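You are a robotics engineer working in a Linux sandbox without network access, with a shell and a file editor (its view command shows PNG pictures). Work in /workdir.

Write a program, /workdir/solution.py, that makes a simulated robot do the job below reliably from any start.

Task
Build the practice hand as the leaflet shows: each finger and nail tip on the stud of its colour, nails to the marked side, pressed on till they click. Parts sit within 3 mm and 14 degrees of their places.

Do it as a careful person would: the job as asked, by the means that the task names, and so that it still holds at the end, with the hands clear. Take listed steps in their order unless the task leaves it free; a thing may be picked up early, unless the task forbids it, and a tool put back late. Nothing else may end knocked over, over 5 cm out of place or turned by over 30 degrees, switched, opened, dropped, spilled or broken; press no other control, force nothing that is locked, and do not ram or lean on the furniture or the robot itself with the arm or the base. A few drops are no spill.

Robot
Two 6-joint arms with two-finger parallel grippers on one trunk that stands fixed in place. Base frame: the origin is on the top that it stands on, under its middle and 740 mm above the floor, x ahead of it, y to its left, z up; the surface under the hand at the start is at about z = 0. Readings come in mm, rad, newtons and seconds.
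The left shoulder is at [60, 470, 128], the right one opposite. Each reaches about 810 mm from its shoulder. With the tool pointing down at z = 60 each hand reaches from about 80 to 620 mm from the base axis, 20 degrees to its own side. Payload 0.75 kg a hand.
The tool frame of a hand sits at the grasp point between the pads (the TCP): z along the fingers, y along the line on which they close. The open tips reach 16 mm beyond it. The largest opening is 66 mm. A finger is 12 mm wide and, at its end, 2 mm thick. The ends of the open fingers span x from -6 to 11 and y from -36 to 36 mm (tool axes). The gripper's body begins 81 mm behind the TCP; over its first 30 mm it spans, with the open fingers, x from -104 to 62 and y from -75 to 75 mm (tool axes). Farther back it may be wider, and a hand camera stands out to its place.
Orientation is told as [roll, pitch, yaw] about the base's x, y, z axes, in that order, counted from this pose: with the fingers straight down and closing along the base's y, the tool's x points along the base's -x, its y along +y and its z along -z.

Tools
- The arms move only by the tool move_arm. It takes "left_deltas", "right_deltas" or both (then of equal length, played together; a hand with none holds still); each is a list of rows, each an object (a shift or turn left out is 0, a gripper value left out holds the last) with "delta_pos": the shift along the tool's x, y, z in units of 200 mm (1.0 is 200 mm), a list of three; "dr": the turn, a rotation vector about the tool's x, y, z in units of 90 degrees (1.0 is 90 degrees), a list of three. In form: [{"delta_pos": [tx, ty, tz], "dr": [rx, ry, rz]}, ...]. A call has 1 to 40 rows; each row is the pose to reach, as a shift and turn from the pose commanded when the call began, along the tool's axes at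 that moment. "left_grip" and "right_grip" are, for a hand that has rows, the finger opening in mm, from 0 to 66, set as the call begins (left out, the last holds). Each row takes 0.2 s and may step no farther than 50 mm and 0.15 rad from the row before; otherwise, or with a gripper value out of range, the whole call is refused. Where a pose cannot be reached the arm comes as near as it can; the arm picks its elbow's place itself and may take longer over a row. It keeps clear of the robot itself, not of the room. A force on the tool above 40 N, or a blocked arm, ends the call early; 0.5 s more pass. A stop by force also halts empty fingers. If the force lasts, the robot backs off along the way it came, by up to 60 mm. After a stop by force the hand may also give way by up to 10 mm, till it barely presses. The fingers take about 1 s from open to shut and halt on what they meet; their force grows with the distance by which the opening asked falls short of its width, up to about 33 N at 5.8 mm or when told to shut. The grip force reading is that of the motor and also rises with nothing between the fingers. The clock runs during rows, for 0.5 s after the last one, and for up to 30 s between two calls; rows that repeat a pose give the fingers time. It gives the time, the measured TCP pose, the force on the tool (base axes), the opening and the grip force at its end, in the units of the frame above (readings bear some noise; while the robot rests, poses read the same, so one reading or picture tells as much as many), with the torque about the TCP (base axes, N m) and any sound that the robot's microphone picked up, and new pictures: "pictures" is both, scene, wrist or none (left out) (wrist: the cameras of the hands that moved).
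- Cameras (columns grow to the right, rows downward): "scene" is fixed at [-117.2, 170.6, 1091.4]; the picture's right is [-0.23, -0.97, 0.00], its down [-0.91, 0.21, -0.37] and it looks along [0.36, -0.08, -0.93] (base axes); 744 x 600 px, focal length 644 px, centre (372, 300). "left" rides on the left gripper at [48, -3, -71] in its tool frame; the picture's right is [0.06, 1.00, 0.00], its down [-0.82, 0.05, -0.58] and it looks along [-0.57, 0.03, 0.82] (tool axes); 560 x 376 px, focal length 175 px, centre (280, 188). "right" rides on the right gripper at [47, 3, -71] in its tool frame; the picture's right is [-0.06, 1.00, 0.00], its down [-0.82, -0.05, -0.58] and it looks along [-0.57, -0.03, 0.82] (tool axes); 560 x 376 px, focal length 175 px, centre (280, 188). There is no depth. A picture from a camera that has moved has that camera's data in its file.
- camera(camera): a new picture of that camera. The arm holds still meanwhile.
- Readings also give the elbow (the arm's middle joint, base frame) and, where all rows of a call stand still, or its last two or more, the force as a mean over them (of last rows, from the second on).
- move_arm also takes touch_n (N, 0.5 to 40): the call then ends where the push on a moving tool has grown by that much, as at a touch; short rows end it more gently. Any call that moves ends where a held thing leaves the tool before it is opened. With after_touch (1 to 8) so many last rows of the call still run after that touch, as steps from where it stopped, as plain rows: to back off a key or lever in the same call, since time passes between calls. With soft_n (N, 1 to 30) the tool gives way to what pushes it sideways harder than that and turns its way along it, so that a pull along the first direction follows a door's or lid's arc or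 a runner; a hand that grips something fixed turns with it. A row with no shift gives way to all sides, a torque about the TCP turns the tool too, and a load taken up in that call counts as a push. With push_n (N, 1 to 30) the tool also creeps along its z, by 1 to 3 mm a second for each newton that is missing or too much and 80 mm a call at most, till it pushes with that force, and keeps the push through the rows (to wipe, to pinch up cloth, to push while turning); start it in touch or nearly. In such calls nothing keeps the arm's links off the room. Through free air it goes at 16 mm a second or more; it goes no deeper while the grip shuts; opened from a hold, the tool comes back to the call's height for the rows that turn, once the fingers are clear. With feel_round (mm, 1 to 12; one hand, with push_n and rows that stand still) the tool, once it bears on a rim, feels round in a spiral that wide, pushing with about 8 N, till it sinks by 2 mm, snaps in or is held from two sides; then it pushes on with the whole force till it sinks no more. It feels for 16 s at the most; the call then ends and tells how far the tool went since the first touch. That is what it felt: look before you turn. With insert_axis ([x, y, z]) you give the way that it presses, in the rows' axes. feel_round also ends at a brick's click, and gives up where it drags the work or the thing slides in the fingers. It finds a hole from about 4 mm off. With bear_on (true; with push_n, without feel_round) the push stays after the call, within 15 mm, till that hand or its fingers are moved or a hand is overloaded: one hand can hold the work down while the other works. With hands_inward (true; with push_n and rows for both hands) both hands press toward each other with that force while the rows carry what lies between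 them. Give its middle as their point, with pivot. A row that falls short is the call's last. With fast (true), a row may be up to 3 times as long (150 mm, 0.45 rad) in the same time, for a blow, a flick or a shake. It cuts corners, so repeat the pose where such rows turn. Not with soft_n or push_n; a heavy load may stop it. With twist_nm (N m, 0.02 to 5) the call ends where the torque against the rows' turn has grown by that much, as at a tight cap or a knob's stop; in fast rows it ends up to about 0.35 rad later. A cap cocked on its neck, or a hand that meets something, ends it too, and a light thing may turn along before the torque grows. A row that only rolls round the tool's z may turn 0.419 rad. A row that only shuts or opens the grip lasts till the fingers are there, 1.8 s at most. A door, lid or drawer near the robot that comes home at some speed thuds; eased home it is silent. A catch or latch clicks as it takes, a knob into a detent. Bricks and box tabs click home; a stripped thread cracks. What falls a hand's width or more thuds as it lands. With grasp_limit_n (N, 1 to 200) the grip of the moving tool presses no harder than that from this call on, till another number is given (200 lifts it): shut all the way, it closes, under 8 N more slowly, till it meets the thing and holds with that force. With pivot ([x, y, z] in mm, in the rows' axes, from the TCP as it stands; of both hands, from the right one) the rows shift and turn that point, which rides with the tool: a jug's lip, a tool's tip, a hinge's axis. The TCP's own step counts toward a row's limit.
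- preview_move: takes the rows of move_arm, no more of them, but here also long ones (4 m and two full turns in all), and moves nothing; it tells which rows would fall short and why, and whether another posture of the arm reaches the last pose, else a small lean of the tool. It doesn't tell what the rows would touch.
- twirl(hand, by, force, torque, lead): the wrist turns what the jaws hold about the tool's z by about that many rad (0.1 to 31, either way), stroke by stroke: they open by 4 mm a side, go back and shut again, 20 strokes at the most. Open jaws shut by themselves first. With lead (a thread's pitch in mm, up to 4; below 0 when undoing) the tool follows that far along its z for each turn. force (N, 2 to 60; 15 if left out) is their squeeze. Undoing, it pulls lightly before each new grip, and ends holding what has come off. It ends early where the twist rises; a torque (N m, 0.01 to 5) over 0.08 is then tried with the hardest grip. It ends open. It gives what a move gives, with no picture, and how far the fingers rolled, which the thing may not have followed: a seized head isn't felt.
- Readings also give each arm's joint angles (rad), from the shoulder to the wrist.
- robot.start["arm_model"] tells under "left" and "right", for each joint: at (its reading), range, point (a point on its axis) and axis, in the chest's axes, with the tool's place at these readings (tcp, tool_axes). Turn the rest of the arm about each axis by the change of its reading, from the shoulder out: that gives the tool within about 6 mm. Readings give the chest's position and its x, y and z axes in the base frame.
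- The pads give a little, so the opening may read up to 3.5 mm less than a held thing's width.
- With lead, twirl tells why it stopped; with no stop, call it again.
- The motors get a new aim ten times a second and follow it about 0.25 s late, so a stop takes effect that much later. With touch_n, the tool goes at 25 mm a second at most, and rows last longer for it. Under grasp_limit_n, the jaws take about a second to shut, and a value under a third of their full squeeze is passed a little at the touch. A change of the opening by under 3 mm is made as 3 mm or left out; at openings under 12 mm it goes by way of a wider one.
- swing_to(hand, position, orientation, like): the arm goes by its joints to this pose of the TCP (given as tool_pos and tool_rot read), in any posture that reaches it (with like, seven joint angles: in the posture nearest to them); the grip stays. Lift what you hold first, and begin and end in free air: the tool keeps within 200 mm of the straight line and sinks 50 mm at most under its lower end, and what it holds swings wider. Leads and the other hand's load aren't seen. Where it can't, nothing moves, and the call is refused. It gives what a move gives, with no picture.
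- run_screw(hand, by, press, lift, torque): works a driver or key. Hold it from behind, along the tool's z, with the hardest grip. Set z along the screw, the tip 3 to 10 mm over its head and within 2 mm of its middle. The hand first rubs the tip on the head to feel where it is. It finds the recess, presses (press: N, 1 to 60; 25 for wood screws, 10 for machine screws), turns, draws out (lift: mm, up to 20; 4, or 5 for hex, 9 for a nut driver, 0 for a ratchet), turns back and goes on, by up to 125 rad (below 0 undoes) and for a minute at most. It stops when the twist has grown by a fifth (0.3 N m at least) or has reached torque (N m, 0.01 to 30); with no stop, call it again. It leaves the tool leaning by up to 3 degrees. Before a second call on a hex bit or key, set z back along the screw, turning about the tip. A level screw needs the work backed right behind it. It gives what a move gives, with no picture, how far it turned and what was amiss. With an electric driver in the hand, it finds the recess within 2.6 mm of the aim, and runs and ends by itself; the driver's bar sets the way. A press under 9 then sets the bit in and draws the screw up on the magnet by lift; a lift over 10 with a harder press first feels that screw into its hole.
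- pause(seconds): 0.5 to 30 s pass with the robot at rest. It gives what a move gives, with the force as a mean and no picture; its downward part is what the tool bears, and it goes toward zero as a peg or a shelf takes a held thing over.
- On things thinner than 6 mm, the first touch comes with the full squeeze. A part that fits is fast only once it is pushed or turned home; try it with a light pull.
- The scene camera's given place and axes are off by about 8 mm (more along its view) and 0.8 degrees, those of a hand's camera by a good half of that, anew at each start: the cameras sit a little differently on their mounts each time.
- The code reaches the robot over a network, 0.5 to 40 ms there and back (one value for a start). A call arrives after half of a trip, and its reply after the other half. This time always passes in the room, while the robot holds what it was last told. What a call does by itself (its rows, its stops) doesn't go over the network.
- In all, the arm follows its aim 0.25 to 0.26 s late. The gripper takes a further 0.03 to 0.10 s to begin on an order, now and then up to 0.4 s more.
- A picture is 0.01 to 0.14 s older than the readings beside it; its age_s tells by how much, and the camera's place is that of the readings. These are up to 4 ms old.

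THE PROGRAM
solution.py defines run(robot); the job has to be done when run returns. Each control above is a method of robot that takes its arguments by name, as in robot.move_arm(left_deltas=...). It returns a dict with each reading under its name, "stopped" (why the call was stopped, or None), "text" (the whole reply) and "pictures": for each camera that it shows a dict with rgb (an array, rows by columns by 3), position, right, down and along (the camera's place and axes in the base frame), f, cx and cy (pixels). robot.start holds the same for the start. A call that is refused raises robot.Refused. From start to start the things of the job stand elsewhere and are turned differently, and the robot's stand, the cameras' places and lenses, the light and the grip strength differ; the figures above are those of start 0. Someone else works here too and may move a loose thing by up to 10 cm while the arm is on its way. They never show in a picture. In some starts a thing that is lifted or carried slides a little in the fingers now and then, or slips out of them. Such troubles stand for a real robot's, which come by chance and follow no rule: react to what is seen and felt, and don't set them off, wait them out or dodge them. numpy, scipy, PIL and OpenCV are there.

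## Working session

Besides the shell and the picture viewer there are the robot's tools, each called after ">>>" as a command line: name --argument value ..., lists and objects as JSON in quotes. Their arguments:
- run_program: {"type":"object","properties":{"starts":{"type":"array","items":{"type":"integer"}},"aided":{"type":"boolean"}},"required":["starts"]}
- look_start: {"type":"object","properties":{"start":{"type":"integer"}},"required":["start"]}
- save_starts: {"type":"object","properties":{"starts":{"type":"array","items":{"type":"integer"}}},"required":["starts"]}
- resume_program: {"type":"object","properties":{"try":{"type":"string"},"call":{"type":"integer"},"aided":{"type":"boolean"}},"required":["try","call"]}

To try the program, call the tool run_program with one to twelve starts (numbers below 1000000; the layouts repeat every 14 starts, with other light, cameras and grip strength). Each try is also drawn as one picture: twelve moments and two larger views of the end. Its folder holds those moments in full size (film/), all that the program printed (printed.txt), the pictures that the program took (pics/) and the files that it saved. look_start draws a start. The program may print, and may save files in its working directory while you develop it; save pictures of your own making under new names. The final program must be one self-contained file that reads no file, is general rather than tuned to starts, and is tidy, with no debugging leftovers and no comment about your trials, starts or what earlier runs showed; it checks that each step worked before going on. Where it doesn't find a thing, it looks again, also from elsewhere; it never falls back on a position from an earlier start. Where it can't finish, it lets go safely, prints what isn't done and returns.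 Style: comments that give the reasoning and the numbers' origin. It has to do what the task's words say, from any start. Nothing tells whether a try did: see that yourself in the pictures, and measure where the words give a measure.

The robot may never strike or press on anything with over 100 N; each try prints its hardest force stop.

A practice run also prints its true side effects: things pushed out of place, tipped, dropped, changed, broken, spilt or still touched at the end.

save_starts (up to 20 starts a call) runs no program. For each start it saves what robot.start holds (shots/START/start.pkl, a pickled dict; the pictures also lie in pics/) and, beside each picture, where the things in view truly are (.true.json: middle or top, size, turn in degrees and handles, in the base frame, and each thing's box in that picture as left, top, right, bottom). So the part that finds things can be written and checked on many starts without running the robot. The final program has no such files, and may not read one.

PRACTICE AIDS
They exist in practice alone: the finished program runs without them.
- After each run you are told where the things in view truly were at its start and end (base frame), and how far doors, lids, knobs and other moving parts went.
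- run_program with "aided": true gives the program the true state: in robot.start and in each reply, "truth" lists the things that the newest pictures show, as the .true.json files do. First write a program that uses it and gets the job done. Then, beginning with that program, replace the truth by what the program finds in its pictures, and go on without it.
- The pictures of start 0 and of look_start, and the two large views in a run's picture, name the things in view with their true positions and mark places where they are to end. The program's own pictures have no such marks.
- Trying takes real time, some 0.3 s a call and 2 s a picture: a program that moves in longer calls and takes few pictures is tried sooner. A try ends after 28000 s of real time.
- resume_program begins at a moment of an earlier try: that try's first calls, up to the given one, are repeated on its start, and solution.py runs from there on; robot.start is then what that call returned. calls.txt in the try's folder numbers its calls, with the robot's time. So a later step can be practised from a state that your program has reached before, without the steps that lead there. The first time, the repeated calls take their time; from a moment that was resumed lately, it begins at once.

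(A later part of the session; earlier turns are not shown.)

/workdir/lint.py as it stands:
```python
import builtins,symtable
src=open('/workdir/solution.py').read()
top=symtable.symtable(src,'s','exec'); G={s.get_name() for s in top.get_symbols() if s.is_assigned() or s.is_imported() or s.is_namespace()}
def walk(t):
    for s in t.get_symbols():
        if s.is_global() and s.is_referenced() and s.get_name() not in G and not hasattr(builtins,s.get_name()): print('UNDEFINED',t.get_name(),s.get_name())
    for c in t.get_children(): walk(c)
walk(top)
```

```bash
cd /workdir && cat dbg.py build.sh ed.py t_peck.py
```

```text
import pickle, time as _time, base64, traceback
LOG=[]; T0=_time.time(); TAG=['']; SNAP={}; G={'base':0,'W':np.eye(4),'truth':{}}
np.set_printoptions(precision=1,suppress=True,linewidth=200)
import builtins
_F=open('dbg.txt','w',buffering=1)
def say(*a): builtins.print('#%d'%(len(LOG)+G['base']),*a,file=_F)
def print(*a):
    say('!!',*a)
    if str(a[0]).startswith(('END','GAVE')) or 'File' in str(a[0]): builtins.print(*a)
SZ={(20,40):'Fr',(17,54):'Fy',(18,63):'Fg',(17,58):'Fb',(15,44):'Fp',(18,42):'Nr',(16,38):'Ny',(17,40):'Ng',(16,37):'Nb',(14,35):'Np'}
def tkey(t):
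    if 'size' not in t: return None
    k=SZ.get((t['size'][0],t['size'][2]))
    if k: return k
    if 'board' in t['name']: return 'BL' if t['centre'][1]>0 else 'BR'
    if t['name']=='practice hand stand': return 'S'
    if t['name']=='practice hand leaflet': return 'L'
def pkey(p): return ('N' if p.is_nail else 'F')+p.colour[0]
def note_call(arm,options):
    r=arm.reply; h=arm.hand
    o={k:v for k,v in r.items() if k not in('text',)}
    o.update(real=_time.time()-T0,cpu=_time.process_time(),hand=h,tag=TAG[0],aim=arm.aim.copy(),known=arm.aim_known,lead=arm.bias.copy(),way=arm.way.copy(),target=np.array(arm.target),held=arm.held,options={k:v for k,v in options.items() if 'deltas' not in k},rows=len(options[h+'_deltas']))
    o['pictures']={k:{a:b for a,b in p.items() if a!='rgb'} for k,p in (r.get('pictures') or {}).items()}
    LOG.append(o)
    if _time.time()-T0>G.get('maxtime',4500) and arm.held is None: raise KeyboardInterrupt
    for t in r.get('truth') or []: G['truth'][tkey(t)]=t
    extra=[l for l in r['text'].split('\n') if not l.startswith(('left_','right_','chest','time')) and 'joints allow' not in l and l.strip() and 'picture' not in l and 'stops so far' not in l]
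    if extra: say('   >>',h,' | '.join(extra).replace('the %s tool went since the first touch'%h,'went').replace('; the commanded pose is now the measured one','').replace('it sank and bears again, or is held from two sides','sank').replace('(%s hand)'%h,'')[:200])
def vs_truth(p,T):
    t=G['truth'].get(pkey(p))
    if T is None: return 'NONE'+(' true %s'%t['centre'] if t else '')
    c=place(T,p.middle); tilt=np.degrees(np.arccos(np.clip(T[2,2],-1,1))); s='%s tilt %.0f'%(c.round(0),tilt)
    if t:
        s+=' ERR %s tilt %.0f'%(c-place(G['W'],t['centre']),tilt-t['tilt'])
        if t['tilt']<20: s+=' yaw %.0f'%(wrap(bearing(T[:3,0])-t['yaw']*DEG-bearing(G['W'][:3,0]))/DEG)
    return s
def tell_scene(job):
    sc=job.scene; T=G['truth']
    if 'BL' in T and 'BR' in T and 'Wset' not in G:
        a=np.array([T['BL']['centre'],T['BR']['centre']])*[1,1,0]; b=np.array([sc.boards[h][:3,3] for h in SIDE])
        R=turn((bearing(b[0]-b[1])-bearing(a[0]-a[1]))*UP); G['W']=pose(b.mean(0)-R@a.mean(0),R); G['Wset']=1
    say('SURVEY t=%d'%(_time.time()-T0),'stand',stand_err(sc.stand))
    for p in sc.parts:
        if not p.mounted: say('  ',pkey(p),'%.2f'%getattr(p,'score',-1),vs_truth(p,p.pose))
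def stand_err(S):
    t=G['truth'].get('S'); s='%s %.1f'%(S[:3,3],bearing(S[:3,0])/DEG)
    if t: D=inverse(G['W']@flat_pose(*t['centre'][:2],t['yaw']*DEG)@pose(7*X))@S; s+=' ERR %s %.1f'%(D[:3,3],bearing(D[:3,0])/DEG)
    return s
def tell_part(job,p,what): say(what,pkey(p),'%.2f'%getattr(p,'score',-1),vs_truth(p,p.pose))
def tell_plan(pl,p):
    g=pl.grasp; T=p.pose@g
    say('plan %s lean %.0f pinch %s open+%.0f roll %.0f'%(pl.arm.hand,np.degrees(np.arctan2(-g[2,0],-g[2,2])),place(g,PINCH),pl.opening-2*p.radius,np.degrees(np.arcsin(T[2,1]))))
def tell_held(job,arm,p,fit):
    D=inverse(arm.held)@fit.pose
    say('held %.2f w %.1f foot %s turn %s'%(fit.score,arm.opening,(fit.pose-arm.held)[:3,3],turn_vector(fit.pose[:3,:3]@arm.held[:3,:3].T)/DEG),vs_truth(p,arm.tool@fit.pose).split('ERR')[-1] if G['truth'] else '')
def tell_stand(job,fit,what='stand'):
    if fit.pose is not None: D=inverse(job.scene.stand)@fit.pose; say(what+' %.2f moved %s %.1f'%(fit.score,D[:3,3],bearing(D[:3,0])/DEG),stand_err(fit.pose))
def tell_seat(job,arm,p,seat,what):
    D=inverse(seat)@arm.tool@arm.held; t=G['truth'].get(pkey(p)); S=G['truth'].get('S'); s=''
    if t and S: s='TRUE %s tilt %d yaw %d'%(place(inverse(flat_pose(*S['centre'][:2],S['yaw']*DEG)@pose(7*X)@p.seat),t['centre'])-p.middle,t['tilt'],wrap((t['yaw']-S['yaw'])*DEG)/DEG)
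    say(what,D[:3,3],turn_vector(D)/DEG,'F',np.array(arm.reply[arm.hand+'_force']),'t=%.0f'%arm.reply['time'],s)
def tell_mounted(job,arm,p):
    t=G['truth'].get(pkey(p)); S=G['truth'].get('S'); s=''
    if t and S: s='TRUE %s tilt %d yaw %d'%(place(inverse(flat_pose(*S['centre'][:2],S['yaw']*DEG)@pose(7*X)@p.seat),t['centre'])-p.middle,t['tilt'],wrap((t['yaw']-S['yaw'])*DEG)/DEG)
    say('MOUNTED',pkey(p),s,'real t=%d'%(_time.time()-T0))
def tell_board(job,sl):
    b=job.scene.boards[sl.side]; t=G['truth'].get('B'+sl.side[0].upper()); D=inverse(sl.board)@b; A=inverse(job.scene.first_boards[sl.side])@b
    say('board off plan',D[:2,3],'%.1f'%(bearing(D[:3,0])/DEG),'total',A[:2,3],'%.1f'%(bearing(A[:3,0])/DEG),'ERR',(b[:3,3]-place(G['W'],t['centre']))[:2] if t else '')
def give_up(job):
    if sum(p.failures for p in job.scene.parts)>G.get('maxfail',12) or len(LOG)>1800: raise KeyboardInterrupt
def state_of(job):
    sc=job.scene
    return dict(arms={h:(a.calibration.given_mount,a.calibration.scaled,a.calibration.table_chroma,a.aim,a.aim_known,a.bias,a.held,a.load) for h,a in job.arms.items()},busy=job.busy,
        scene=(dict(sc.boards),sc.stand,sc.leaflet,[(p.pose,p.mounted) for p in sc.parts]),first=dict(sc.first_boards),G=dict(G,truth=dict(G['truth'])))
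def snapshot(job,what,part):
    n=len(LOG)+G['base']; SNAP[n]=dict(state_of(job),what=what,part=job.scene.parts.index(part)); TAG[0]=what+' '+pkey(part); say('==',TAG[0])
def restore(job,st):
    for h,a in job.arms.items():
        m,x,t,a.aim,a.aim_known,a.bias,a.held,a.load=st['arms'][h]; a.calibration=Calibration(h,m); a.calibration.set(x); a.calibration.table_chroma=t
    job.busy=st['busy']; sc=job.scene; sc.boards,sc.stand,sc.leaflet,P=st['scene']; G.update(st['G'])
    for p,(T,m) in zip(sc.parts,P): p.pose,p.mounted=T,m
    sc.first_boards=st.get('first') or dict(sc.boards); job.lost_track=False
def save_log(job):
    c={h:(a.calibration.given_mount,a.calibration.scaled,a.calibration.table_chroma) for h,a in job.arms.items()}
    pickle.dump((LOG,c,job.scene.boards),open('slim.pkl','wb')); pickle.dump((SNAP,G['base']),open('snap.pkl','wb'))
def dev_run(robot,state=None,base=0,only=None,first=None):
    if state:
        for h in SIDE: robot.start['pictures'].setdefault(h,dict(position=[0,0,0],right=[1,0,0],down=[0,1,0],along=[0,0,1]))
    job=Builder(robot)
    for t in robot.start.get('truth') or []: G['truth'][tkey(t)]=t
    try:
        if state:
            st=pickle.loads(base64.b64decode(state)); restore(job,st); G['base']=base; part=job.scene.parts[st['part']]
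            job.taken=(part,None)
            if first and first(job,part): return
            if st['what']=='mount':
                try: job.mount(job.arms[job.busy],part)
                except Setback as e: print(e); job.recover()
        if only is not None: G['only']=only
        job.build()
    except KeyboardInterrupt: print('GAVE UP')
    except BaseException: print(traceback.format_exc()[-900:])
    finally: save_log(job); print('END calls',len(LOG),'real %d cpu %d'%(_time.time()-T0,_time.process_time()),'mounted',sum(p.mounted for p in job.scene.parts),'failures',sum(p.failures for p in job.scene.parts))
def run(robot): dev_run(robot)
#!/bin/bash
# build.sh dev [extra.py] | final
cd /workdir
if [ "$1" = final ]; then cat src/*.py | grep -v '#dbg' | python3 -c "import sys;print(sys.stdin.read().rstrip())" > solution.py
else cat src/*.py dbg.py $2 > solution.py; fi
python3 -m py_compile solution.py && wc -l solution.py
python3 lint.py
def edit(f,*pairs):
    s=open('/workdir/src/'+f).read()
    for a,b in pairs:
        if isinstance(a,tuple): i=s.index(a[0]); j=s.index(a[1],i) if a[1] else len(s); s=s[:i]+b+s[j:]
        else:
            assert a in s,(f,a); s=s.replace(a,b)
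    open('/workdir/src/'+f,'w').write(s)
import sys,re,glob
def f(x): return ','.join('%.1f'%float(a) for a in x.split())
for d in sys.argv[1:]:
    L=open('runs/'+d+'/dbg.txt').read().split('\n'); cur=''
    def flush():
        global cur
        if cur: print(cur)
        cur=''
    for l in L:
        v=re.findall(r'\[([^\]]*)\]',l); n=l.split(' ')[0]; w=l.split()[1] if len(l.split())>1 else ''
        tt=l.split(']')[-1].replace(' tilt ','t').replace(' yaw ','y')
        if '== mount' in l: flush(); print(d[-2:],l)
        elif w=='SPOIL': flush(); cur='  S(%s|%s)'%(f(v[0]),l.split()[-1])
        elif w=='aim': flush(); cur='  A(%s)'%f(v[0])[:-4]
        elif w=='above': cur+=' %s ab %s %s'%(n,f(v[0]),tt)
        elif w=='touch': cur+=' > %s T%s'%(f(v[0]),f(v[3]) if len(v)>3 else '')
        elif w=='wiggle': cur+=' '+'-otu'[int(l.split()[-1])]
        elif w=='step': cur+='%.1f/%s%s'%(float(v[0].split()[2]),'%.0f'%float(v[3].split()[2]) if len(v)>3 else '',tt)
        elif w=='pushed': cur+=' P%s %s'%(l.split()[2],tt)
        elif w in('REAL','FOUND'): cur+=' '+w
        elif 'snap' in l: cur+=' SNAP'
        elif any(k in l for k in ('>>','!!','MOUNTED','skipped','slip taken')): flush(); print('   ',re.sub(' +',' ',l)[:110])
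    flush()
```

```bash
cd /workdir && ls runs | tail -8 && python3 t_peck.py 021_start31 021_start34 | cut -c1-190 | tail -70
```

```text
020_start36
020_start40
020_start41
021_start26
021_start28
021_start31
021_start34
021_start37
  S(-1.3,-0.7|0) #97 ab -0.7,0.2,13.4 t2y-4 > 0.3,0.0,7.4 T0.9,0.0,7.0 -5.5/5t2y-4 -4.7/4t2y-4 o2.2/2t2y-4
  S(1.8,-0.8|0) #104 ab 0.1,-0.4,13.2 t1y-6 > 2.0,-0.5,9.9 T6.9,-0.1,10.0 -9.8/10t4y-6 o9.8/10t4y-6 t9.7/10t4y0 u9.8/10t4y-13
  S(-0.0,0.0|12) #112 ab 0.2,0.1,13.5 t5y6 > 0.7,0.3,9.7 T3.9,1.9,9.0 -6.3/6t7y6 -4.3/4t7y6 -3.0/3t7y6
  S(-1.0,-1.1|0) #118 ab -0.5,0.0,12.9 t6y-6 > -0.6,0.1,8.9 T3.9,0.9,9.0 -5.6/5t9y-6 -4.1/4t9y-6 -3.5/3t9y-6
  S(-2.2,1.2|0) #126 ab -0.4,0.2,13.0 t8y-6 > 0.5,-0.1,9.6 T5.9,2.9,10.0 -9.5/10t9y-6 o9.5/10t9y-6 t9.4/9t10y0 u9.7/10t9y-13
  S(-0.6,0.8|-7) #133 ab -0.2,-0.0,13.5 t10y-13 > 1.3,0.5,9.5 T7.9,2.9,9.0 -9.7/9t10y-13 o9.6/9t10y-13 t9.3/9t10y-6 u9.5/9t10y-20 REAL
  A(0.0,0.0) #140 ab -0.2,0.4,12.1 t10y-6 > -0.1,0.5,9.1 T7.9,1.9,9.0 -9.0/9t11y-6 o9.0/9t11y-6 t8.9/9t12y0 u8.9/9t11y-13
  A(0.4,0.4) #148 ab 0.3,-0.0,13.9 t11y-6 > -0.1,-0.6,8.9 T6.9,1.9,9.0 -8.8/9t12y-6 o8.8/9t12y-6 t8.8/9t13y0 u8.6/9t13y-13
  A(0.8,0.4) #155 ab 0.5,-0.1,13.3 t13y-6 > 0.5,-0.5,8.8 T7.9,1.9,9.0 -8.8/9t13y-4 o8.8/9t13y-4 t8.7/9t13y0 u8.5/9t12y-13
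  A(1.2,0.4) #162 ab -0.3,-0.4,13.2 t13y-6 > 0.2,0.2,9.1 T8.9,2.9,9.0 -9.0/9t13y-4 o9.0/9t13y-4 t8.8/9t13y0 u8.9/9t12y-11
  A(0.4,1.6) #169 ab 0.1,0.3,12.6 t12y-6 > -0.2,0.5,9.3 T6.9,2.9,9.0 -9.2/9t12y-4 o9.2/9t12y-4 t8.9/9t13y0 u8.9/9t13y-11
  A(0.8,-1.6) #181 ab -1.0,1.3,12.9 t13y-4 > -0.9,1.2,8.9 T9.0,3.9,9.0 -8.8/9t11y-4 o8.8/9t11y-4 t8.5/9t11y0 u9.0/9t10y-11
  A(-0.4,-2.0) #193 ab -1.1,0.1,13.6 t10y-6 > -1.4,-0.5,8.7 T7.9,0.9,9.0 -8.7/9t9y-6 o8.7/9t9y-6 t8.6/9t9y0 u8.6/9t9y-11
  A(0.0,-2.0) #203 ab -0.6,0.4,12.9 t8y-6 > -0.4,2.4,9.0 T9.0,3.9,9.0 -9.0/9t8y-4 o9.0/9t8y-4 t8.8/9t9y0 u8.7/9t8y-11
  A(1.2,1.6) #215 ab -0.0,0.4,14.1 t8y-4 > 0.3,0.8,8.9 T6.0,3.9,9.0 -8.9/9t8y-4 o8.9/9t8y-4 t8.8/9t9y0 u8.8/9t8y-11
  A(-0.4,-2.0) #224 ab -0.6,-0.2,13.5 t9y-4 > -1.1,0.3,8.5 T7.9,1.9,9.0 -8.5/9t9y-4 o8.5/9t9y-4 t8.5/9t9y0 u8.5/9t9y-11
  A(0.0,-2.4) #236 ab -0.7,1.1,13.1 t9y-6 > -1.1,1.2,8.6 T8.9,2.9,9.0 -8.6/9t8y-4 o8.6/9t8y-4 t8.5/9t9y0 u8.7/9t8y-11
  A(1.6,1.6) #243 ab -0.1,0.3,12.8 t8y-4 > 0.1,-0.4,8.7 T5.9,2.9,9.0 -8.7/9t8y-4 o8.7/9t8y-4 t8.6/9t9y0 u8.6/9t8y-11
    #248 !! The red finger: it does not go onto its stud.
    #251 slip taken over
34 #272 == mount Fr
    #274 slip taken over
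    #275 >> left heard: thud | stopped in row 7 : the held thing left the tool
    #275 !! The red finger: the left arm stopped in row 7 (left hand): the held thing left the tool; the commanded
    #343 slip taken over
34 #367 == mount Fr
  A(0.0,0.0) #376 ab -0.4,0.1,13.3 t0y4 > 0.2,-0.1,9.1 T-1.1,0.0,9.0 -5.0/5t1y4 -1.5/1t1y4 FOUND
  S(1.0,0.2|0) #381 ab -0.6,0.3,13.4 t1y4 > -0.2,0.8,10.0 T0.9,2.0,9.0 -8.9/8t0y4 o3.5/3t0y4
  S(0.7,-1.3|0) #386 ab -0.5,-0.3,13.8 t1y4 > 0.0,-0.6,9.6 T0.9,-1.0,9.0 -9.3/9t0y4 o3.6/3t0y4
  S(-1.5,-1.3|0) #391 ab -0.1,-0.7,13.4 t0y4 > 0.1,0.3,7.2 T-0.1,0.0,7.0 -3.4/3t0y4
  S(0.0,0.0|12) #395 ab -0.1,-0.1,13.9 t0y15 > 0.7,0.4,10.5 T1.9,2.0,10.0 -10.5/10t0y15 o10.5/10t0y15 t
    #399 >> left left hand out of reach, approached as far as the arm can: row 3 (row 3: joint 6 at its end (1 is 
    #399 !! The red finger: the left arm fell short.
    #402 slip taken over
34 #424 == mount Fr
  A(-0.4,-0.4) #432 ab 0.1,0.3,13.0 t0y-4 > 0.5,0.1,10.1 T1.9,2.0,10.0 -5.2/5t1y-4 -2.1/1t1y-4 FOUND
  S(-0.2,1.0|0) #437 ab -0.7,0.3,13.0 t0y-4 > -0.3,-1.2,8.6 T-0.1,0.0,8.0 -4.7/4t0y-2 -1.7/1t0y-2
  S(-0.5,1.4|0) #442 ab -0.0,-0.7,12.8 t0y-4 > 0.6,0.3,10.5 T1.9,2.0,10.0 -10.4/10t0y-4 o10.4/10t0y-4 t10.7/10t1y2 u8.5/8t0y-9
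  S(1.5,-1.3|0) #451 ab -0.6,0.2,12.4 t0y-4 > 0.5,1.0,10.1 T3.9,-0.1,10.0 -8.2/8t4y-2 o3.5/3t4y-2
  S(-0.0,-0.0|-12) #456 ab 0.8,-0.2,13.5 t4y-15 > -0.3,-0.6,8.5 T1.9,0.9,8.0 -8.2/8t4y-15 o8.2/8t4y-15 t3.5/3t4y-9
  S(-0.5,1.4|0) #463 ab -0.6,-0.2,13.0 t4y-4 > 0.3,0.7,10.4 T3.0,3.9,10.0 -10.4/10t3y-4 o10.4/10t3y-4 t10.4/10t4y2 u10.2/10t3y-11
  S(2.1,-1.3|0) #475 ab 0.1,-1.4,13.1 t4y-4 > 1.4,-0.7,9.7 T5.8,-0.3,9.0 -9.6/9t6y-4 o9.5/9t6y-4 t9.6/9t6y2 u9.5/9t6y-11
  S(-0.9,0.5|7) #483 ab 0.6,-0.3,12.8 t7y2 > 1.4,-0.7,9.0 T2.9,1.9,9.0 -8.3/8t7y2 o3.1/3t7y2 REAL
  A(0.0,0.0) #488 ab -0.1,-0.4,13.5 t7y-2 > -0.2,-0.6,9.5 T4.9,0.8,9.0 -4.9/5t10y-2 -4.1/4t10y-2 o3.8/4t10y-2 SNAP P16 t0y-2
    #496 MOUNTED Fr TRUE [-0.2 -1. 0. ] tilt 0 yaw -2 real t=1362
34 #513 == mount Fy
  A(-0.8,0.4) #525 ab -0.6,-0.1,12.5 t0y-4 > 0.8,-0.0,12.1 T0.5,0.4,9.0 -6.5/3t1y-4 -4.7/1t0y-4 -4.6/1t0y-4 o4.6/1t1y-4 t4.6/1t1y2 u4.6/1t0y-11 FOUND
  S(-0.3,1.0|0) #539 ab 0.5,1.3,14.4 t0y-4 > 2.3,1.0,13.4 T3.6,1.7,10.0 -13.4/10t0y-4 o13.4/10t0y-4 t13.2/10t1y2 u13.5/10t1y-11
  S(-1.3,-0.8|0) #547 ab 0.1,0.7,12.8 t1y-4 > 0.7,0.8,12.3 T1.4,-0.2,9.0 -5.4/2t2y-4 -4.4/1t2y-4 o4.3/1t2y-4 t4.3/1t2y2 u4.4/1t1y-11
  S(-1.9,0.6|0) #555 ab -0.5,-0.4,12.8 t2y-4 > 0.7,-0.3,12.5 T1.5,0.8,9.0 -7.1/4t2y-4 -4.5/1t2y-4 -4.2/1t2y-4 o4.1/1t2y-4 t4.2/1t3y2 u4.2/1t2y-11
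  S(0.0,0.0|12) #568 ab -0.1,-0.1,14.2 t2y6 > 0.6,-0.0,12.7 T5.6,1.5,10.0 -12.7/10t2y6 o12.7/10t2y6 t12.9/10t2y13 u13.1/10t2y0
  S(0.2,-1.5|0) #580 ab -0.3,0.6,12.9 t3y-4 > 1.2,0.4,12.6 T6.4,-0.5,10.0 -12.6/10t4y-4 o12.5/10t3y-4 t12.8/10t4y2 u12.8/10t3y-11
  S(2.0,1.4|0) #587 ab -0.4,-0.0,13.0 t4y-4 > -0.0,0.3,12.9 T7.6,2.4,10.0 -12.9/10t4y-4 o12.8/10t4y-4 t12.9/10t4y2 u12.9/10t4y-11
  S(-0.9,-0.4|-7) #597 ab 0.8,-0.0,12.9 t4y-11 > 1.2,0.0,12.6 T6.5,0.5,10.0 -12.6/10t5y-9 o12.6/10t5y-9 t12.6/9t5y-4 u12.8/10t5y-17 REAL
  A(0.0,0.0) #607 ab 0.4,-0.2,12.5 t6y-4 > 0.8,-0.4,12.6 T6.5,0.5,9.0 -12.6/9t5y-2 o12.6/9t5y-2 t12.3/9t6y2 u12.4/9t5y-11
  A(0.4,0.4) #616 ab 0.4,-0.6,12.5 t6y-4 > 1.9,-0.2,12.0 T7.5,1.4,9.0 -11.9/9t10y-2 o11.8/9t10y-2 t11.5/9t10y4 u11.7/9t10y-9
  A(0.4,0.4) #623 ab -0.6,0.2,12.5 t11y-2 > 1.1,0.5,11.8 T7.5,1.4,9.0 -11.8/9t11y-2 o7.2/4t12y-2 -7.1/4t12y-2 t7.0/4t12y4 u6.9/4t11y-9
  A(0.8,0.4) #634 ab 0.1,0.6,12.9 t12y0 > 1.1,1.2,11.4 T11.6,1.8,9.0 -11.3/8t14y0 o11.4/8t13y0 t11.4/8t14y6 u11.5/9t13y-8
  A(0.8,0.8) #643 ab 0.3,0.2,13.0 t14y0 > 1.3,0.3,11.2 T11.5,0.8,8.0 -11.1/8t14y0 o11.1/8t14y0 t11.2/8t14y6 u11.1/8t14y-8
  A(0.8,0.8) #655 ab -0.9,-0.6,12.7 t15y0 > 0.8,-0.3,10.9 T11.5,0.8,8.0 -10.8/8t15y0 o10.7/8t15y0 t10.7/8t16y6 u10.4/8t15y-8
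  A(1.2,0.8) #664 ab 0.4,0.1,12.9 t16y0 > 0.9,0.4,11.0 T11.6,1.8,8.0 -11.0/8t17y0 o10.9/8t16y0 t10.6/8t17y6 u10.5/8t16y-8
  A(1.6,0.8) #671 ab -0.8,0.2,12.5 t17y0 > 0.6,0.5,11.1 T11.6,2.8,8.0 -11.1/8t17y0 o11.1/8t17y0 t10.9/8t17y6 u10.9/8t17y-6
  A(1.2,1.2) #680 ab -0.3,-0.5,13.2 t18y0 > 0.1,-0.2,10.5 T10.6,1.9,8.0 -9.5/7t18y0 o7.4/5t18y0 -7.3/5t18y0 t7.4/4t18y6 u7.4/4t18y-8
  A(1.6,1.2) #690 ab 0.5,0.0,13.8 t18y0 > -0.1,0.3,10.3 T13.6,1.7,8.0 -10.3/8t18y0 o10.3/8t18y0 t10.2/7t18y6 u10.3/8t17y-8
  A(1.6,1.2) #701 ab -0.4,-0.4,13.2 t19y0 > 0.4,0.5,10.7 T14.6,2.7,8.0 -10.7/8t18y0 o10.7/8t18y0 t10.2/7t18y6 u10.2/8t18y-8
  A(2.4,0.4) #710 ab 0.1,0.6,12.6 t18y0 > 0.9,1.2,9.8 T15.7,4.6,7.0 -9.7/7t18y0 o9.7/7t18y0 t9.8/7t19y6 u9.9/7t19y-8
    #715 !! The yellow finger: it does not go onto its stud.
    #717 slip taken over
    #723 !! GAVE UP
    #723 !! END calls 723 real 1913 cpu 83 mounted 1 failures 4
```

```bash
cd /workdir && cat src/d_finding.py
```

```text
# --------------------------------------------------------------------------------------
# Finding the things
# --------------------------------------------------------------------------------------

HOLE_FLOOR, HOLE_RADIUS = 15.0, 11.0
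STAND_RADIUS, STAND_FOOT = 62.0, 12.0
LEAFLET_HALF, LEAFLET_HEIGHT, LEAFLET_SLOPE = 210.0, 265.0, 0.51  # an A3 sheet leaning back

Fit = collections.namedtuple("Fit", "pose area score")
Sighting = collections.namedtuple("Sighting", "part middle fit")
FAINT = 0.1  # a score below this means that the thing is not there


class Part:
    """A finger or a nail tip, and what is known of its place."""

    def __init__(self, colour, is_nail):
        self.colour, self.is_nail = colour, is_nail
        self.name = f"{colour} {'nail tip' if is_nail else 'finger'}"
        self.radius, self.length = (NAILS if is_nail else FINGERS)[colour]
        self.shape = (nail_shape if is_nail else finger_shape)(colour)
        self.middle = self.length / 2 * UP
        self.paint = np.array([0, -0.6 * self.radius, self.length / 2] if is_nail else [0, 0, BAND_HEIGHT / 2])
        self.seat = pose(COLLARS[colour] + is_nail * (FINGERS[colour][1] - STUD_HEIGHT) * UP)
        self.pose = None  # while it is loose on the table or a board, and has been found
        self.mounted, self.failures, self.ruled_out = False, 0, []

    def laid_flat(self, matrix, level):
        """That pose brought to rest on a level surface. A nail tip sinks forward by 9 degrees
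        with its shell on top, and with its shell below it is propped up by 4."""
        shell_up = -matrix[2, 1] * self.is_nail
        dip = np.interp(shell_up, (-1, 0, 0.8), (-4, 0, 9)) * DEG + np.arcsin(matrix[2, 2])
        axes = turn(dip * unit(np.cross(UP, matrix[:3, 2]))) @ matrix[:3, :3]
        middle = np.r_[place(matrix, self.middle)[:2], level + self.radius - 0.3 - 1.2 * shell_up]
        return pose(middle - axes @ self.middle, axes)

    def upright(self, matrix=None):
        return (self.pose if matrix is None else matrix)[2, 2] > np.cos(25 * DEG)


def visible(view, points):
    """Which points fall into the picture, beside the hand's fingers; and their pixels."""
    pixels = view.project(points)
    ahead = (points - view.eye) @ view.camera[:3, 2] > 20
    inside = (abs(pixels - view.size / 2) < view.size / 2 - 4).all(-1)
    return ahead * inside * sample(clear_of_hand(view), pixels), pixels


def best_views(views, point, count=4):
    """The nearest views that show a point and its surroundings."""
    around = point + 16 * np.array([X, -X, Y, -Y])
    showing = [view for view in views if visible(view, around)[0].min() > 0.5]
    return sorted(showing, key=lambda view: np.linalg.norm(view.eye - point))[:count]


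def mosaic(views, points, layers):
    """At a grid of points, the mean of the layers (a function of the view) over all views."""
    total, weights = 0.0, 1e-3
    for view in views:
        seen, pixels = visible(view, points)
        weight = (seen * (200 / np.linalg.norm(points - view.eye, axis=-1)).clip(0, 1) ** 2)[..., None]
        total, weights = total + weight * sample(layers(view), pixels), weights + weight
    return total / weights


def paint_layers(view):
    """The five colours' masks, blurred so that views a few mm apart still agree."""
    if "paints" not in view.masks:
        view.masks["paints"] = np.dstack([cv2.GaussianBlur(mask(view, c), (0, 0), 1.5) for c in COLOURS])
    return view.masks["paints"]


# The part of the table that is searched, as a grid with rows along x and columns along y.
GRID_STEP, GRID_CORNER = 3.0, np.array([-99.0, -480.0])
GRID = np.dstack([*(np.mgrid[:215, :321] * GRID_STEP + GRID_CORNER[:, None, None]), np.zeros((215, 321))])


def on_grid(image, points):
    """Values of an image of GRID at (n, m, 2 or 3) points."""
    return sample(image, (points[..., 1::-1] - GRID_CORNER[::-1]) / GRID_STEP + 0.5)


def flat_poses(xs, ys, yaws):
    x, y, yaw = (axis.ravel() for axis in np.meshgrid(xs, ys, yaws))
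    return about_axis(2, yaw, np.c_[x, y, 0 * x])


def find_leaflet(views):
    """The pose of the middle of the leaflet's lower edge; its x points away from the robot.

    The sheet is where no table shows, with table to be seen before and beside it.
    """
    def table(view):
        near = 1 - ramp(np.linalg.norm(cv2.blur(view.chroma, (3, 3)), axis=2), 0.05, 0.1)
        return np.dstack([near, near]).astype(np.float32)

    poses = flat_poses(np.arange(240, 480, 8), np.arange(-200, 201, 10), np.arange(-27, 28, 3) * DEG)
    along, total = np.linspace(-1, 1, 15) * (LEAFLET_HALF - 10), 0
    for height in (0, 40):
        image = mosaic(views, GRID + height * UP, table)[..., 0].astype(np.float32)
        back = LEAFLET_SLOPE * height
        inside = [(back + depth, y, 0) for y in along for depth in ((5, 15, 30) if height == 0 else (0,))]
        outside = [(back, side * (LEAFLET_HALF + gap), 0) for side in (1, -1) for gap in (8, 16, 24, 32)]
        outside += [(-depth, y, 0) for y in along for depth in (5, 15)] if height == 0 else []
        for points, sign in ((inside, -1), (outside, 1)):
            total = total + sign * (on_grid(image, place(poses, points)) - 0.4).sum(1)
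    return poses[np.argmax(total)]


class Scene:
    """Where everything is believed to be."""

    def __init__(self):
        self.parts = [Part(colour, is_nail) for is_nail in (False, True) for colour in COLOURS]
        self.boards, self.stand, self.leaflet, self.parts_unknown = {}, None, None, False
        self.first_boards = {}  # where they stood before any was slid aside

    def loose(self):
        return [part for part in self.parts if part.pose is not None]

    def holes(self):
        return np.concatenate([place(board, np.c_[BOARD_HOLES, [HOLE_FLOOR] * 5])
                               for board in self.boards.values()])

    def beyond_boards(self, points):
        """How far points lie outside the nearest board's outline; below 0 on a board."""
        return np.min([(abs(place(inverse(board), points)[..., :2]) - BOARD_HALF).max(-1)
                       for board in self.boards.values()], 0)

    def surface(self, points):
        """The height of what a part would rest on at these points."""
        height = np.where(self.beyond_boards(points) < 0, BOARD_TOP, 0.0)
        on_stand = np.linalg.norm((points - self.stand[:3, 3])[..., :2], axis=-1) < STAND_RADIUS
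        return np.where(on_stand, STAND_FOOT, height)

    def built_shape(self):
        """The stand with the parts that are on it, in the stand's frame."""
        return sum((part.shape.moved(part.seat) for part in self.parts if part.mounted), stand_shape())

    def fit_stand(self, views, near, swing=0.12):
        """Fits the stand by its colours alone, from a pose whose yaw is off by about swing."""
        match = Match(views, self.built_shape(), near, skin_weight=0)
        fitted = match.refine(near, near, [6, 6, 0, 0, 0, swing])
        return Fit(fitted, *match.rate(fitted))

    def fit_seat(self, part, views):
        """A part's seat, fitted by its own stud alone, since a finger has some play."""
        stud_middle = place(self.stand @ part.seat, STUD_HEIGHT / 2 * UP)
        match = Match(views, self.built_shape(), self.stand, skin_weight=0, focus=(stud_middle, 14))
        return match.refine(self.stand, self.stand, [1.5, 1.5, 0, 0, 0, 0], (1.5, 0.7, 0.7)) @ part.seat

    def find_stand(self, views):
        """The stand's pose, from the row of five colours at the height of its studs."""
        poses = flat_poses(np.arange(40, 400, 4), np.arange(-170, 171, 4), [0.0])
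        images = {z: mosaic(views, GRID + (z + 4) * UP, paint_layers).astype(np.float32)
                  for z in {collar[2] for collar in COLLARS.values()}}
        images = [np.sqrt(images[z][..., i]) for i, (_, _, z) in enumerate(COLLARS.values())]
        trials = []
        for yaw in np.arange(0, 360, 5) * DEG:
            studs = place(poses @ flat_pose(0, 0, yaw), list(COLLARS.values()))
            votes = sum(on_grid(image, studs[:, i:i + 1]) for i, image in enumerate(images))
            trials.append((votes.max(), poses[votes.argmax()] @ flat_pose(0, 0, yaw)))
        rough = max(trials, key=lambda trial: trial[0])[1]
        return self.fit_stand(best_views(views, rough[:3, 3] + 105 * UP) or views, rough).pose

    def standing_pose(self, part, spot, yaw):
        """Upright with its paint at that spot, or in the hole that is there."""
        foot = spot - turn(yaw * UP) @ part.paint
        holes = self.holes()
        gaps = np.linalg.norm((holes - foot)[:, :2], axis=1)
        return flat_pose(*foot[:2], yaw, HOLE_FLOOR if gaps.min() < 8 else self.surface(foot))

    def lying_pose(self, part, spot, direction, roll):
        """Lying with its paint at that spot; an end that reaches over a board is propped up."""
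        axes = turn(direction * UP) @ turn(np.pi / 2 * Y) @ turn(roll * UP)
        foot = spot - axes @ part.paint
        flat = part.laid_flat(pose(foot, axes), self.surface(foot + axes @ part.middle))
        ends = self.surface(place(flat, np.outer((2, part.length - 2), UP)))
        rise = np.arctan2(ends[1] - ends[0], part.length)
        middle = np.r_[place(flat, part.middle)[:2], ends.mean() + part.radius]
        propped = pose(middle, turn(rise * np.cross(axes[:, 2], UP)) @ axes) @ pose(-part.middle)
        return flat, propped if rise else None

    def match(self, part, views, near):
        """Compares a part near that pose with views, as far as the boards let it be seen."""
        shape = part.shape
        if part.upright(near) and abs(near[2, 3] - HOLE_FLOOR) < 2:
            shape = Shape([(np.maximum(corners, [-99, -99, 3.5]), *rest) for corners, *rest in shape.pieces],
                          shape.colours)
        low = place(near, shape.corners)[:, 2].max() < BOARD_TOP + 3
        return Match(views, shape, near, slack=10, cover=self.beyond_boards if low else None)

    def fit_part(self, part, views, near, spread=4.0):
        """Fits a part from a rough pose."""
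        views = best_views(views, place(near, part.middle))
        if not views:
            return Fit(near, 0.0, -1.0)
        # An upright part is held to its surface; a lying one may lean on a board's edge.
        free = [spread, spread, 0.3, 0, 0] if part.upright(near) else [spread] * 3 + [0.2, 0.2]
        match = self.match(part, views, near)
        fitted = match.refine(near, near @ pose(part.middle), free + [0.7 * part.is_nail])
        middle = place(fitted, part.middle)
        level = 0.0 if middle[2] < BOARD_TOP + 2 else self.surface(middle)
        if not part.upright(near) and middle[2] < level + part.radius + 4:
            flat, across = part.laid_flat(fitted, level), unit(np.cross(UP, fitted[:3, 2]))
            frame = pose(place(flat, part.middle), np.c_[across, np.cross(flat[:3, 2], across), flat[:3, 2]])
            fitted = part.laid_flat(match.refine(flat, frame, [spread, 0, spread, 0, 0.2, 0.7 * part.is_nail],
                                                 (1.5, 1.5, 0.7, 0.7)), level)
        area, score = match.rate(fitted)
        # One view alone is easily matched by a wrong pose.
        return Fit(fitted, area * min(len(views) / 2, 1), score)

    def fit_level(self, part, view):
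        """Fits a part to a single view, which can only tell how it has slid on its surface."""
        match = self.match(part, [view], part.pose)
        fitted = match.refine(part.pose, pose(place(part.pose, part.middle)), [3, 3, 0, 0, 0, 0.1 * (not part.upright())])
        return Fit(fitted, *match.rate(fitted))

    def fit_at(self, part, views, spot):
        """Tries every way in which a part can rest with its paint at a spot."""
        views, fits = best_views(views, spot), [Fit(None, 0.0, -1.0)]
        if views:
            turns = np.arange(4 if part.is_nail else 1) * np.pi / 2
            standing = [self.standing_pose(part, spot, yaw + step) for yaw in turns for step in (0, np.pi / 4)]
            lying, propped = zip(*(self.lying_pose(part, spot, direction, roll)
                                   for direction in np.arange(16) * np.pi / 8 for roll in turns))
            cover = self.beyond_boards if self.beyond_boards(spot) > 0 else None
            for trials, count, cover in ((standing, 1, None), (lying, 3, cover), (propped, 1, None)):
                match = Match(views, part.shape, pose(spot - part.shape.middle), part.length / 2 + 5, cover=cover)
                rated = sorted(((match.rate(trial, 3), trial) for trial in trials if trial is not None),
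                               key=lambda pair: -pair[0][0])
                fits += [self.fit_part(part, views, trial) for (_, score), trial in rated[:count] if score > -0.2]
        return max(fits, key=lambda fit: fit.area)

    def paint_spots(self, views, around):
        """{colour: the likeliest spots of that colour, just above the table or the boards}."""
        floor = GRID + self.surface(GRID)[..., None] * UP
        votes = np.max([mosaic(views, floor + height * UP, paint_layers) for height in (8, 22, 36, 50)], 0)
        # The leaflet's drawings have the same colours.
        sheet = place(inverse(self.leaflet), GRID)
        votes[(sheet[..., 0] > -8) & (abs(sheet[..., 1]) < LEAFLET_HALF + 5)] = 0
        for solid in BASE_DRUMS.values():
            votes[solid.distance(GRID + 40 * UP) < -12] = 0
        if around is not None:
            votes[np.linalg.norm(GRID - around, axis=-1) > 140] = 0
        spots = {}
        for colour, image in zip(COLOURS, np.moveaxis(votes.astype(np.float32), -1, 0)):
            image = cv2.GaussianBlur(image, (0, 0), 1)
            peaks = (image == cv2.dilate(image, np.ones((11, 11), np.uint8))) & (image > 0.02)
            spots[colour] = (floor[peaks] + 12 * UP)[np.argsort(-image[peaks])[:4]]
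        return spots

    def find_parts(self, views, wanted, least, around=None):
        """Searches the table, or just round a point, for parts. One that is not seen with
        at least that score gets no pose."""
        for view in views:  # the stand has the same colours
            hide(view, place(self.stand, self.built_shape().corners))
        spots, found = self.paint_spots(views, around), []
        for part in wanted:
            fits = [self.fit_at(part, views, spot) for spot in spots[part.colour]]
            fits += [] if part.pose is None else [self.fit_part(part, views, part.pose)]
            found += [Sighting(part, place(fit.pose, part.middle), fit) for fit in fits if fit.score > least]
            part.pose = None

        def doubtful(one):
            """Something else is known to be there, or a closer look has found nothing there."""
            rivals = [other.middle for other in found
                      if other.part.colour != one.part.colour and other.fit.area > one.fit.area]
            rivals += [place(other.pose, other.middle) for other in self.loose()]
            return any(np.linalg.norm(point - one.middle) < 12 for point in rivals + one.part.ruled_out)

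        found = [one for one in found if not doubtful(one)]
        if around is not None:  # what shows right there is likelier than a look-alike farther off
            found = [one for one in found if np.linalg.norm(one.middle - around) < 25] or found
        # A nail tip's shape fits inside a finger, so the two of a colour are chosen together.
        for colour in COLOURS:
            own = [one for one in found if one.part.colour == colour]
            choices = [[one] for one in own] + [
                [a, b] for a, b in itertools.combinations(own, 2)
                if a.part is not b.part and np.linalg.norm(a.middle - b.middle) > 28]
            for part, _, fit in max(choices, key=lambda choice: sum(one.fit.area for one in choice), default=[]):
                part.pose = self.fit_part(part, views, fit.pose).pose
                part.score = fit.score  #dbg

    def fit_boards(self, views, slack):
        """Fits the boards anew, to those edges that lie within so many mm of their outlines."""
        outlines = outlines_in(views)
        for share in (1, 1 / 3, 1 / 9, 1 / 27):
            gate, near = max(share * slack, 4), []
            for view, side, pixels in outlines:
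                ranges = np.linalg.norm(view.on_plane(pixels, BOARD_TOP) - view.eye, axis=1)
                misses = ranges * abs(outline_distance(view.local_rays(pixels), view.camera, self.boards[side]))
                near.append((view, side, pixels[(misses < gate) & (ranges < 450)]))
            self.boards, _ = fit_outlines([outline for outline in near if len(outline[2]) > 10], self.boards,
                                          max(share * slack / 3, 0.8), firmness=150 / slack)

    def fit_neighbours(self, part, views):
        for other in self.loose():
            if other is not part and np.linalg.norm((other.pose - part.pose)[:3, 3]) < 110:
                fit = self.fit_part(other, views, other.pose)
                if fit.score > 0.5:
                    other.pose = fit.pose

    def crease_votes(self, part, view):
        """Round an upright finger, from above 0 where this view shows the knuckle's dark
        creases to below 0 where it shows plain skin. They mark the nail side."""
        outward = np.c_[np.cos(AROUND), np.sin(AROUND), 0 * AROUND]
        knuckle = place(self.fit_level(part, view).pose, KNUCKLE * (part.length - STUD_HEIGHT) * UP)
        heights = np.arange(-4.6, 7.5, 0.4)
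        seen, pixels = visible(view, knuckle + (part.radius - 0.3) * outward + heights[:, None, None] * UP)
        weights = ramp(outward @ heading(bearing(view.eye - knuckle)), 0.3, 0.6) * seen.min(0)
        shade, depths = np.log(sample(view.rgb.astype(np.float32).mean(2), pixels) + 5), []
        # Up each strip of skin, three lines 2.6 mm apart are fitted beside an even change of
        # shade. Blurred as they are here, real ones come out about 0.2 deep.
        for middle in np.arange(-0.9, 1.9, 0.3):
            lines = np.exp(-0.5 * ((heights[:, None] - middle - [-2.6, 0, 2.6]) / 0.7) ** 2).sum(1)
            depths.append(np.linalg.pinv(np.c_[-lines, heights, np.ones_like(heights)])[0] @ shade)
        depth = max(depths, key=lambda depth: np.maximum(depth, 0) ** 2 @ weights)
        return np.clip(depth / 0.1 - 1, -1, 1) * weights


AROUND, CREASE_SPAN = np.arange(-180, 180, 2) * DEG, 37 * DEG


def nail_side(votes):
    """The bearing at which creases best fit the votes, or else where they could still be
    hidden; and the share of them that has been seen."""
    apart = abs(wrap(AROUND[:, None] - AROUND))
    band = ramp(CREASE_SPAN - apart, -5 * DEG, 5 * DEG)
    shares = band @ votes / band[0].sum()
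    best = np.argmax(shares + 0.05 * np.cos(apart) @ np.minimum(votes, 0) / len(votes))
    return AROUND[best], shares[best]


def fit_held(part, view, held):
    """Fits a part's pose in the tool's frame: it can slide along the pads and swivel. Its turn
    about its own axis is better known from before it was gripped, and is left as it is."""
    axis = held[:3, 2]
    pinch = pose(held[:3, 3] + axis * (axis @ (PINCH - held[:3, 3])), np.c_[np.cross(Y, axis), Y, axis])
    match = Match([view], part.shape, view.tool @ held, slack=10, skin_weight=0.4)
    match.windows[0].known[..., 0] = 1  # the camera looks in between the jaws, which hide none of the paint
    fitted = match.refine(view.tool @ held, view.tool @ pinch, [1.5, 0.3, 1.5, 0, 0.07, 0])
    return Fit(inverse(view.tool) @ fitted, *match.rate(fitted))
```

```bash
cd /workdir && grep -n -E "^#3(7[5-9]|8[0-9]) " runs/021_start31/dbg.txt | cut -c1-170; for s in 26 28 31 34 37; do grep -E "pushed|MOUNTED" runs/021_start$s/dbg.txt | sed 's/  */ /g' | cut -c1-150; done
```

```text
388:#375 step [ 0.8  0.9 11.1] [ 0.5 -0.8  0.2] F [ 2.3 -4.4 11.4] t=550 TRUE [ 1.2  6.5 10. ] tilt 0 yaw 4
389:#375 wiggle 2
390:#376 step [-0.   1.1 10.6] [-0.3 -0.9  6.8] F [ 0.3 -2.2 11.9] t=552 TRUE [-0.1  7.  10. ] tilt 1 yaw 11
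391:#376 wiggle 3
392:#377 step [ 0.6  0.4 10.9] [ 1.  -0.9 -7.1] F [-0.7  0.1  8.8] t=554 TRUE [ 0.3  6.1 10. ] tilt 0 yaw -2
393:#377 aim [-1.6  0.8  0. ]
394:#379 above [ 0.2 -0.1 12.3] [ 0.2  0.1 -0.4] F [ 0.4  0.7 -1.1] t=556 TRUE [-0.5  2.6 11. ] tilt 1 yaw 4
395:#380 touch [ 1.1 -0.1 10.8] [ 0.4 -0.4  0.1] F [ 1.7 -3.  10.4] t=556 TRUE [ 0.8  2.  10. ] tilt 1 yaw 4
396:#380 wiggle 0
397:#381 step [ 1.  -0.2 10.8] [ 0.4 -0.6  0.1] F [-1.1  1.   5.7] t=558 TRUE [ 0.8  2.  10. ] tilt 1 yaw 4
398:#381 wiggle 1
399:#382 step [ 1.  -0.2 10.7] [ 0.6 -0.8  0.2] F [-0.3 -0.9  9. ] t=560 TRUE [-0.1  1.6 10. ] tilt 0 yaw 4
400:#382 wiggle 2
401:#383 step [ 0.4 -2.3  4.6] [-0.6 -0.2  6.8] F [ 0.5 -3.8  2.9] t=562 TRUE [-0.6  0.3  4. ] tilt 1 yaw 11
402:#383 wiggle 0
403:#384 step [ 0.4 -2.6  2.9] [-0.6 -0.2  6.8] F [ 0.  -1.1  4.9] t=563 TRUE [-0.6  0.3  2. ] tilt 1 yaw 11
404:#385 pushed 16 [-0.2 -4.6  1.3] [-0.6 -0.2  6.8] F [ 2.4 -3.9 17.7] t=565 TRUE [-0.3 -0.6  1. ] tilt 1 yaw 9
405:#386 pushed 22 [-2.5 -5.1 -8.5] [-1.1  0.8  6.9] F [ 3.2 -6.9 17.1] t=566 TRUE [-0.3 -0.6  0. ] tilt 0 yaw 9
406:#387 !! The purple finger: it did not click home.
407:#387 target [268. 196.  20.]
408:#389 held 0.84 w 13.5 foot [-5.7  0.2 -3.7] turn [0.  1.2 0. ]  [-1.8 -1.3 -4. ] tilt 0 yaw 0
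409:#389 slip taken over
#142 pushed 16 [-0.5 -4. -0.5] [-1.4 0.1 7.1] F [ 0.8 -2.2 18.8] t=250 TRUE [0.8 1. 0. ] tilt 1 yaw 6
#145 MOUNTED Fr TRUE [ 0.8 -0. 0. ] tilt 0 yaw 6 real t=415
#239 pushed 16 [-1.2 -2.2 -0.1] [-0.4 -0.1 -0.2] F [-0.4 -1.4 18.1] t=374 TRUE [0.5 0.4 0.5] tilt 0 yaw -4
#242 MOUNTED Fg TRUE [0.5 0.4 0.5] tilt 0 yaw -4 real t=623
#378 pushed 16 [ 1.3 -3.1 -0.5] [-0.3 -0.2 -0. ] F [ 0.7 0.8 17.4] t=558 TRUE [-0.5 -0.1 0. ] tilt 1 yaw 2
#381 MOUNTED Fp TRUE [ 0.5 -0.2 0. ] tilt 0 yaw 2 real t=975
#146 pushed 16 [1.5 2.7 0.5] [-0.4 0. -7.3] F [ 0.5 -1.2 15.4] t=253 TRUE [ 0.7 -0. 0. ] tilt 2 yaw -6
#149 MOUNTED Fr TRUE [ 0.7 -0. 0. ] tilt 0 yaw -6 real t=423
#242 pushed 16 [0.2 1.7 0.3] [ 0.3 -0.4 -0.1] F [-0.3 -1.5 16.1] t=366 TRUE [-0.6 -0. 0. ] tilt 0 yaw 0
#245 MOUNTED Fy TRUE [-0.6 -0. 0. ] tilt 0 yaw 0 real t=624
#338 pushed 16 [0.9 1.9 1.9] [ 0.3 -0.4 -0. ] F [ 3. -7.6 17.3] t=487 TRUE [-0.5 0.3 0.5] tilt 0 yaw 2
#339 pushed 22 [0.7 1.8 0.4] [ 0.3 -0.4 -0. ] F [ 1.5 -7.3 23.9] t=489 TRUE [-0.5 0.3 0.5] tilt 0 yaw 2
#342 MOUNTED Fg TRUE [-0.5 0.3 0.5] tilt 0 yaw 2 real t=854
#460 pushed 16 [-1.6 -0.7 -0.2] [-0.2 0.6 -0.1] F [ 3.5 7.4 18. ] t=650 TRUE [1.5 0. 0. ] tilt 3 yaw 6
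#463 MOUNTED Ng TRUE [0.5 0. 0. ] tilt 2 yaw 6 real t=1173
#145 pushed 16 [-3.6 -3.6 -0.4] [-0.9 0.2 0.1] F [ 2.6 -4.3 13.9] t=256 TRUE [ 1.9 -0.2 1. ] tilt 3 yaw -4
#146 pushed 22 [-4.9 -3.8 -7.5] [-1.4 0.8 0.1] F [ 4.5 -6.3 17.3] t=258 TRUE [0.6 0.4 0. ] tilt 0 yaw -4
#149 MOUNTED Fy TRUE [-0. -0.4 0. ] tilt 0 yaw -4 real t=433
#227 pushed 16 [-0.7 0.2 -2.4] [-0.3 0.5 0. ] F [ 0.8 -0.1 16. ] t=365 TRUE [0.1 0.6 0.5] tilt 0 yaw -2
#230 MOUNTED Fg TRUE [0.1 0.6 0.5] tilt 0 yaw -2 real t=607
#385 pushed 16 [-0.2 -4.6 1.3] [-0.6 -0.2 6.8] F [ 2.4 -3.9 17.7] t=565 TRUE [-0.3 -0.6 1. ] tilt 1 yaw 9
#386 pushed 22 [-2.5 -5.1 -8.5] [-1.1 0.8 6.9] F [ 3.2 -6.9 17.1] t=566 TRUE [-0.3 -0.6 0. ] tilt 0 yaw 9
#536 pushed 16 [-0.6 -4.1 0.1] [-0.8 0.9 -0.2] F [-0.3 -2.6 15.8] t=765 TRUE [ 0.1 -0.1 0. ] tilt 0 yaw 4
#539 MOUNTED Fp TRUE [ 0.1 -0.1 0. ] tilt 0 yaw 4 real t=1408
#493 pushed 16 [-4.2 -2.5 -0.4] [-0.5 0.9 -0.1] F [ 0.1 -2.4 14.8] t=805 TRUE [-0.2 -1. 0. ] tilt 0 yaw -2
#496 MOUNTED Fr TRUE [-0.2 -1. 0. ] tilt 0 yaw -2 real t=1362
#163 pushed 16 [-1.3 4.1 1.4] [ 1.3 0.5 -7.2] F [ 0.2 -2.6 16.5] t=280 TRUE [ 0.2 -1. 0. ] tilt 1 yaw -6
#166 MOUNTED Fr TRUE [ 0. -0. 0.] tilt 0 yaw -8 real t=461
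#319 pushed 16 [-2.7 3.4 0.2] [ 1.7 0.3 -6.8] F [-0.3 -4.5 17.8] t=489 TRUE [ 0.8 -0.5 0. ] tilt 1 yaw -4
#322 MOUNTED Fy TRUE [0.6 0.5 0. ] tilt 0 yaw -4 real t=840
#414 pushed 16 [-0.5 0.1 1. ] [ 0.1 0.1 -0.1] F [ 0.9 -2.1 17.8] t=623 TRUE [0.4 0. 0.5] tilt 0 yaw 0
#417 MOUNTED Fg TRUE [0.4 0. 0.5] tilt 0 yaw 0 real t=1087
#501 pushed 16 [1.6 2.1 1. ] [ 0.7 0.4 -7.5] F [ 0.5 -1.8 18. ] t=739 TRUE [-0.1 -0.2 0. ] tilt 0 yaw -9
#504 MOUNTED Fb TRUE [-0.1 -0.2 0. ] tilt 0 yaw -9 real t=1305
```

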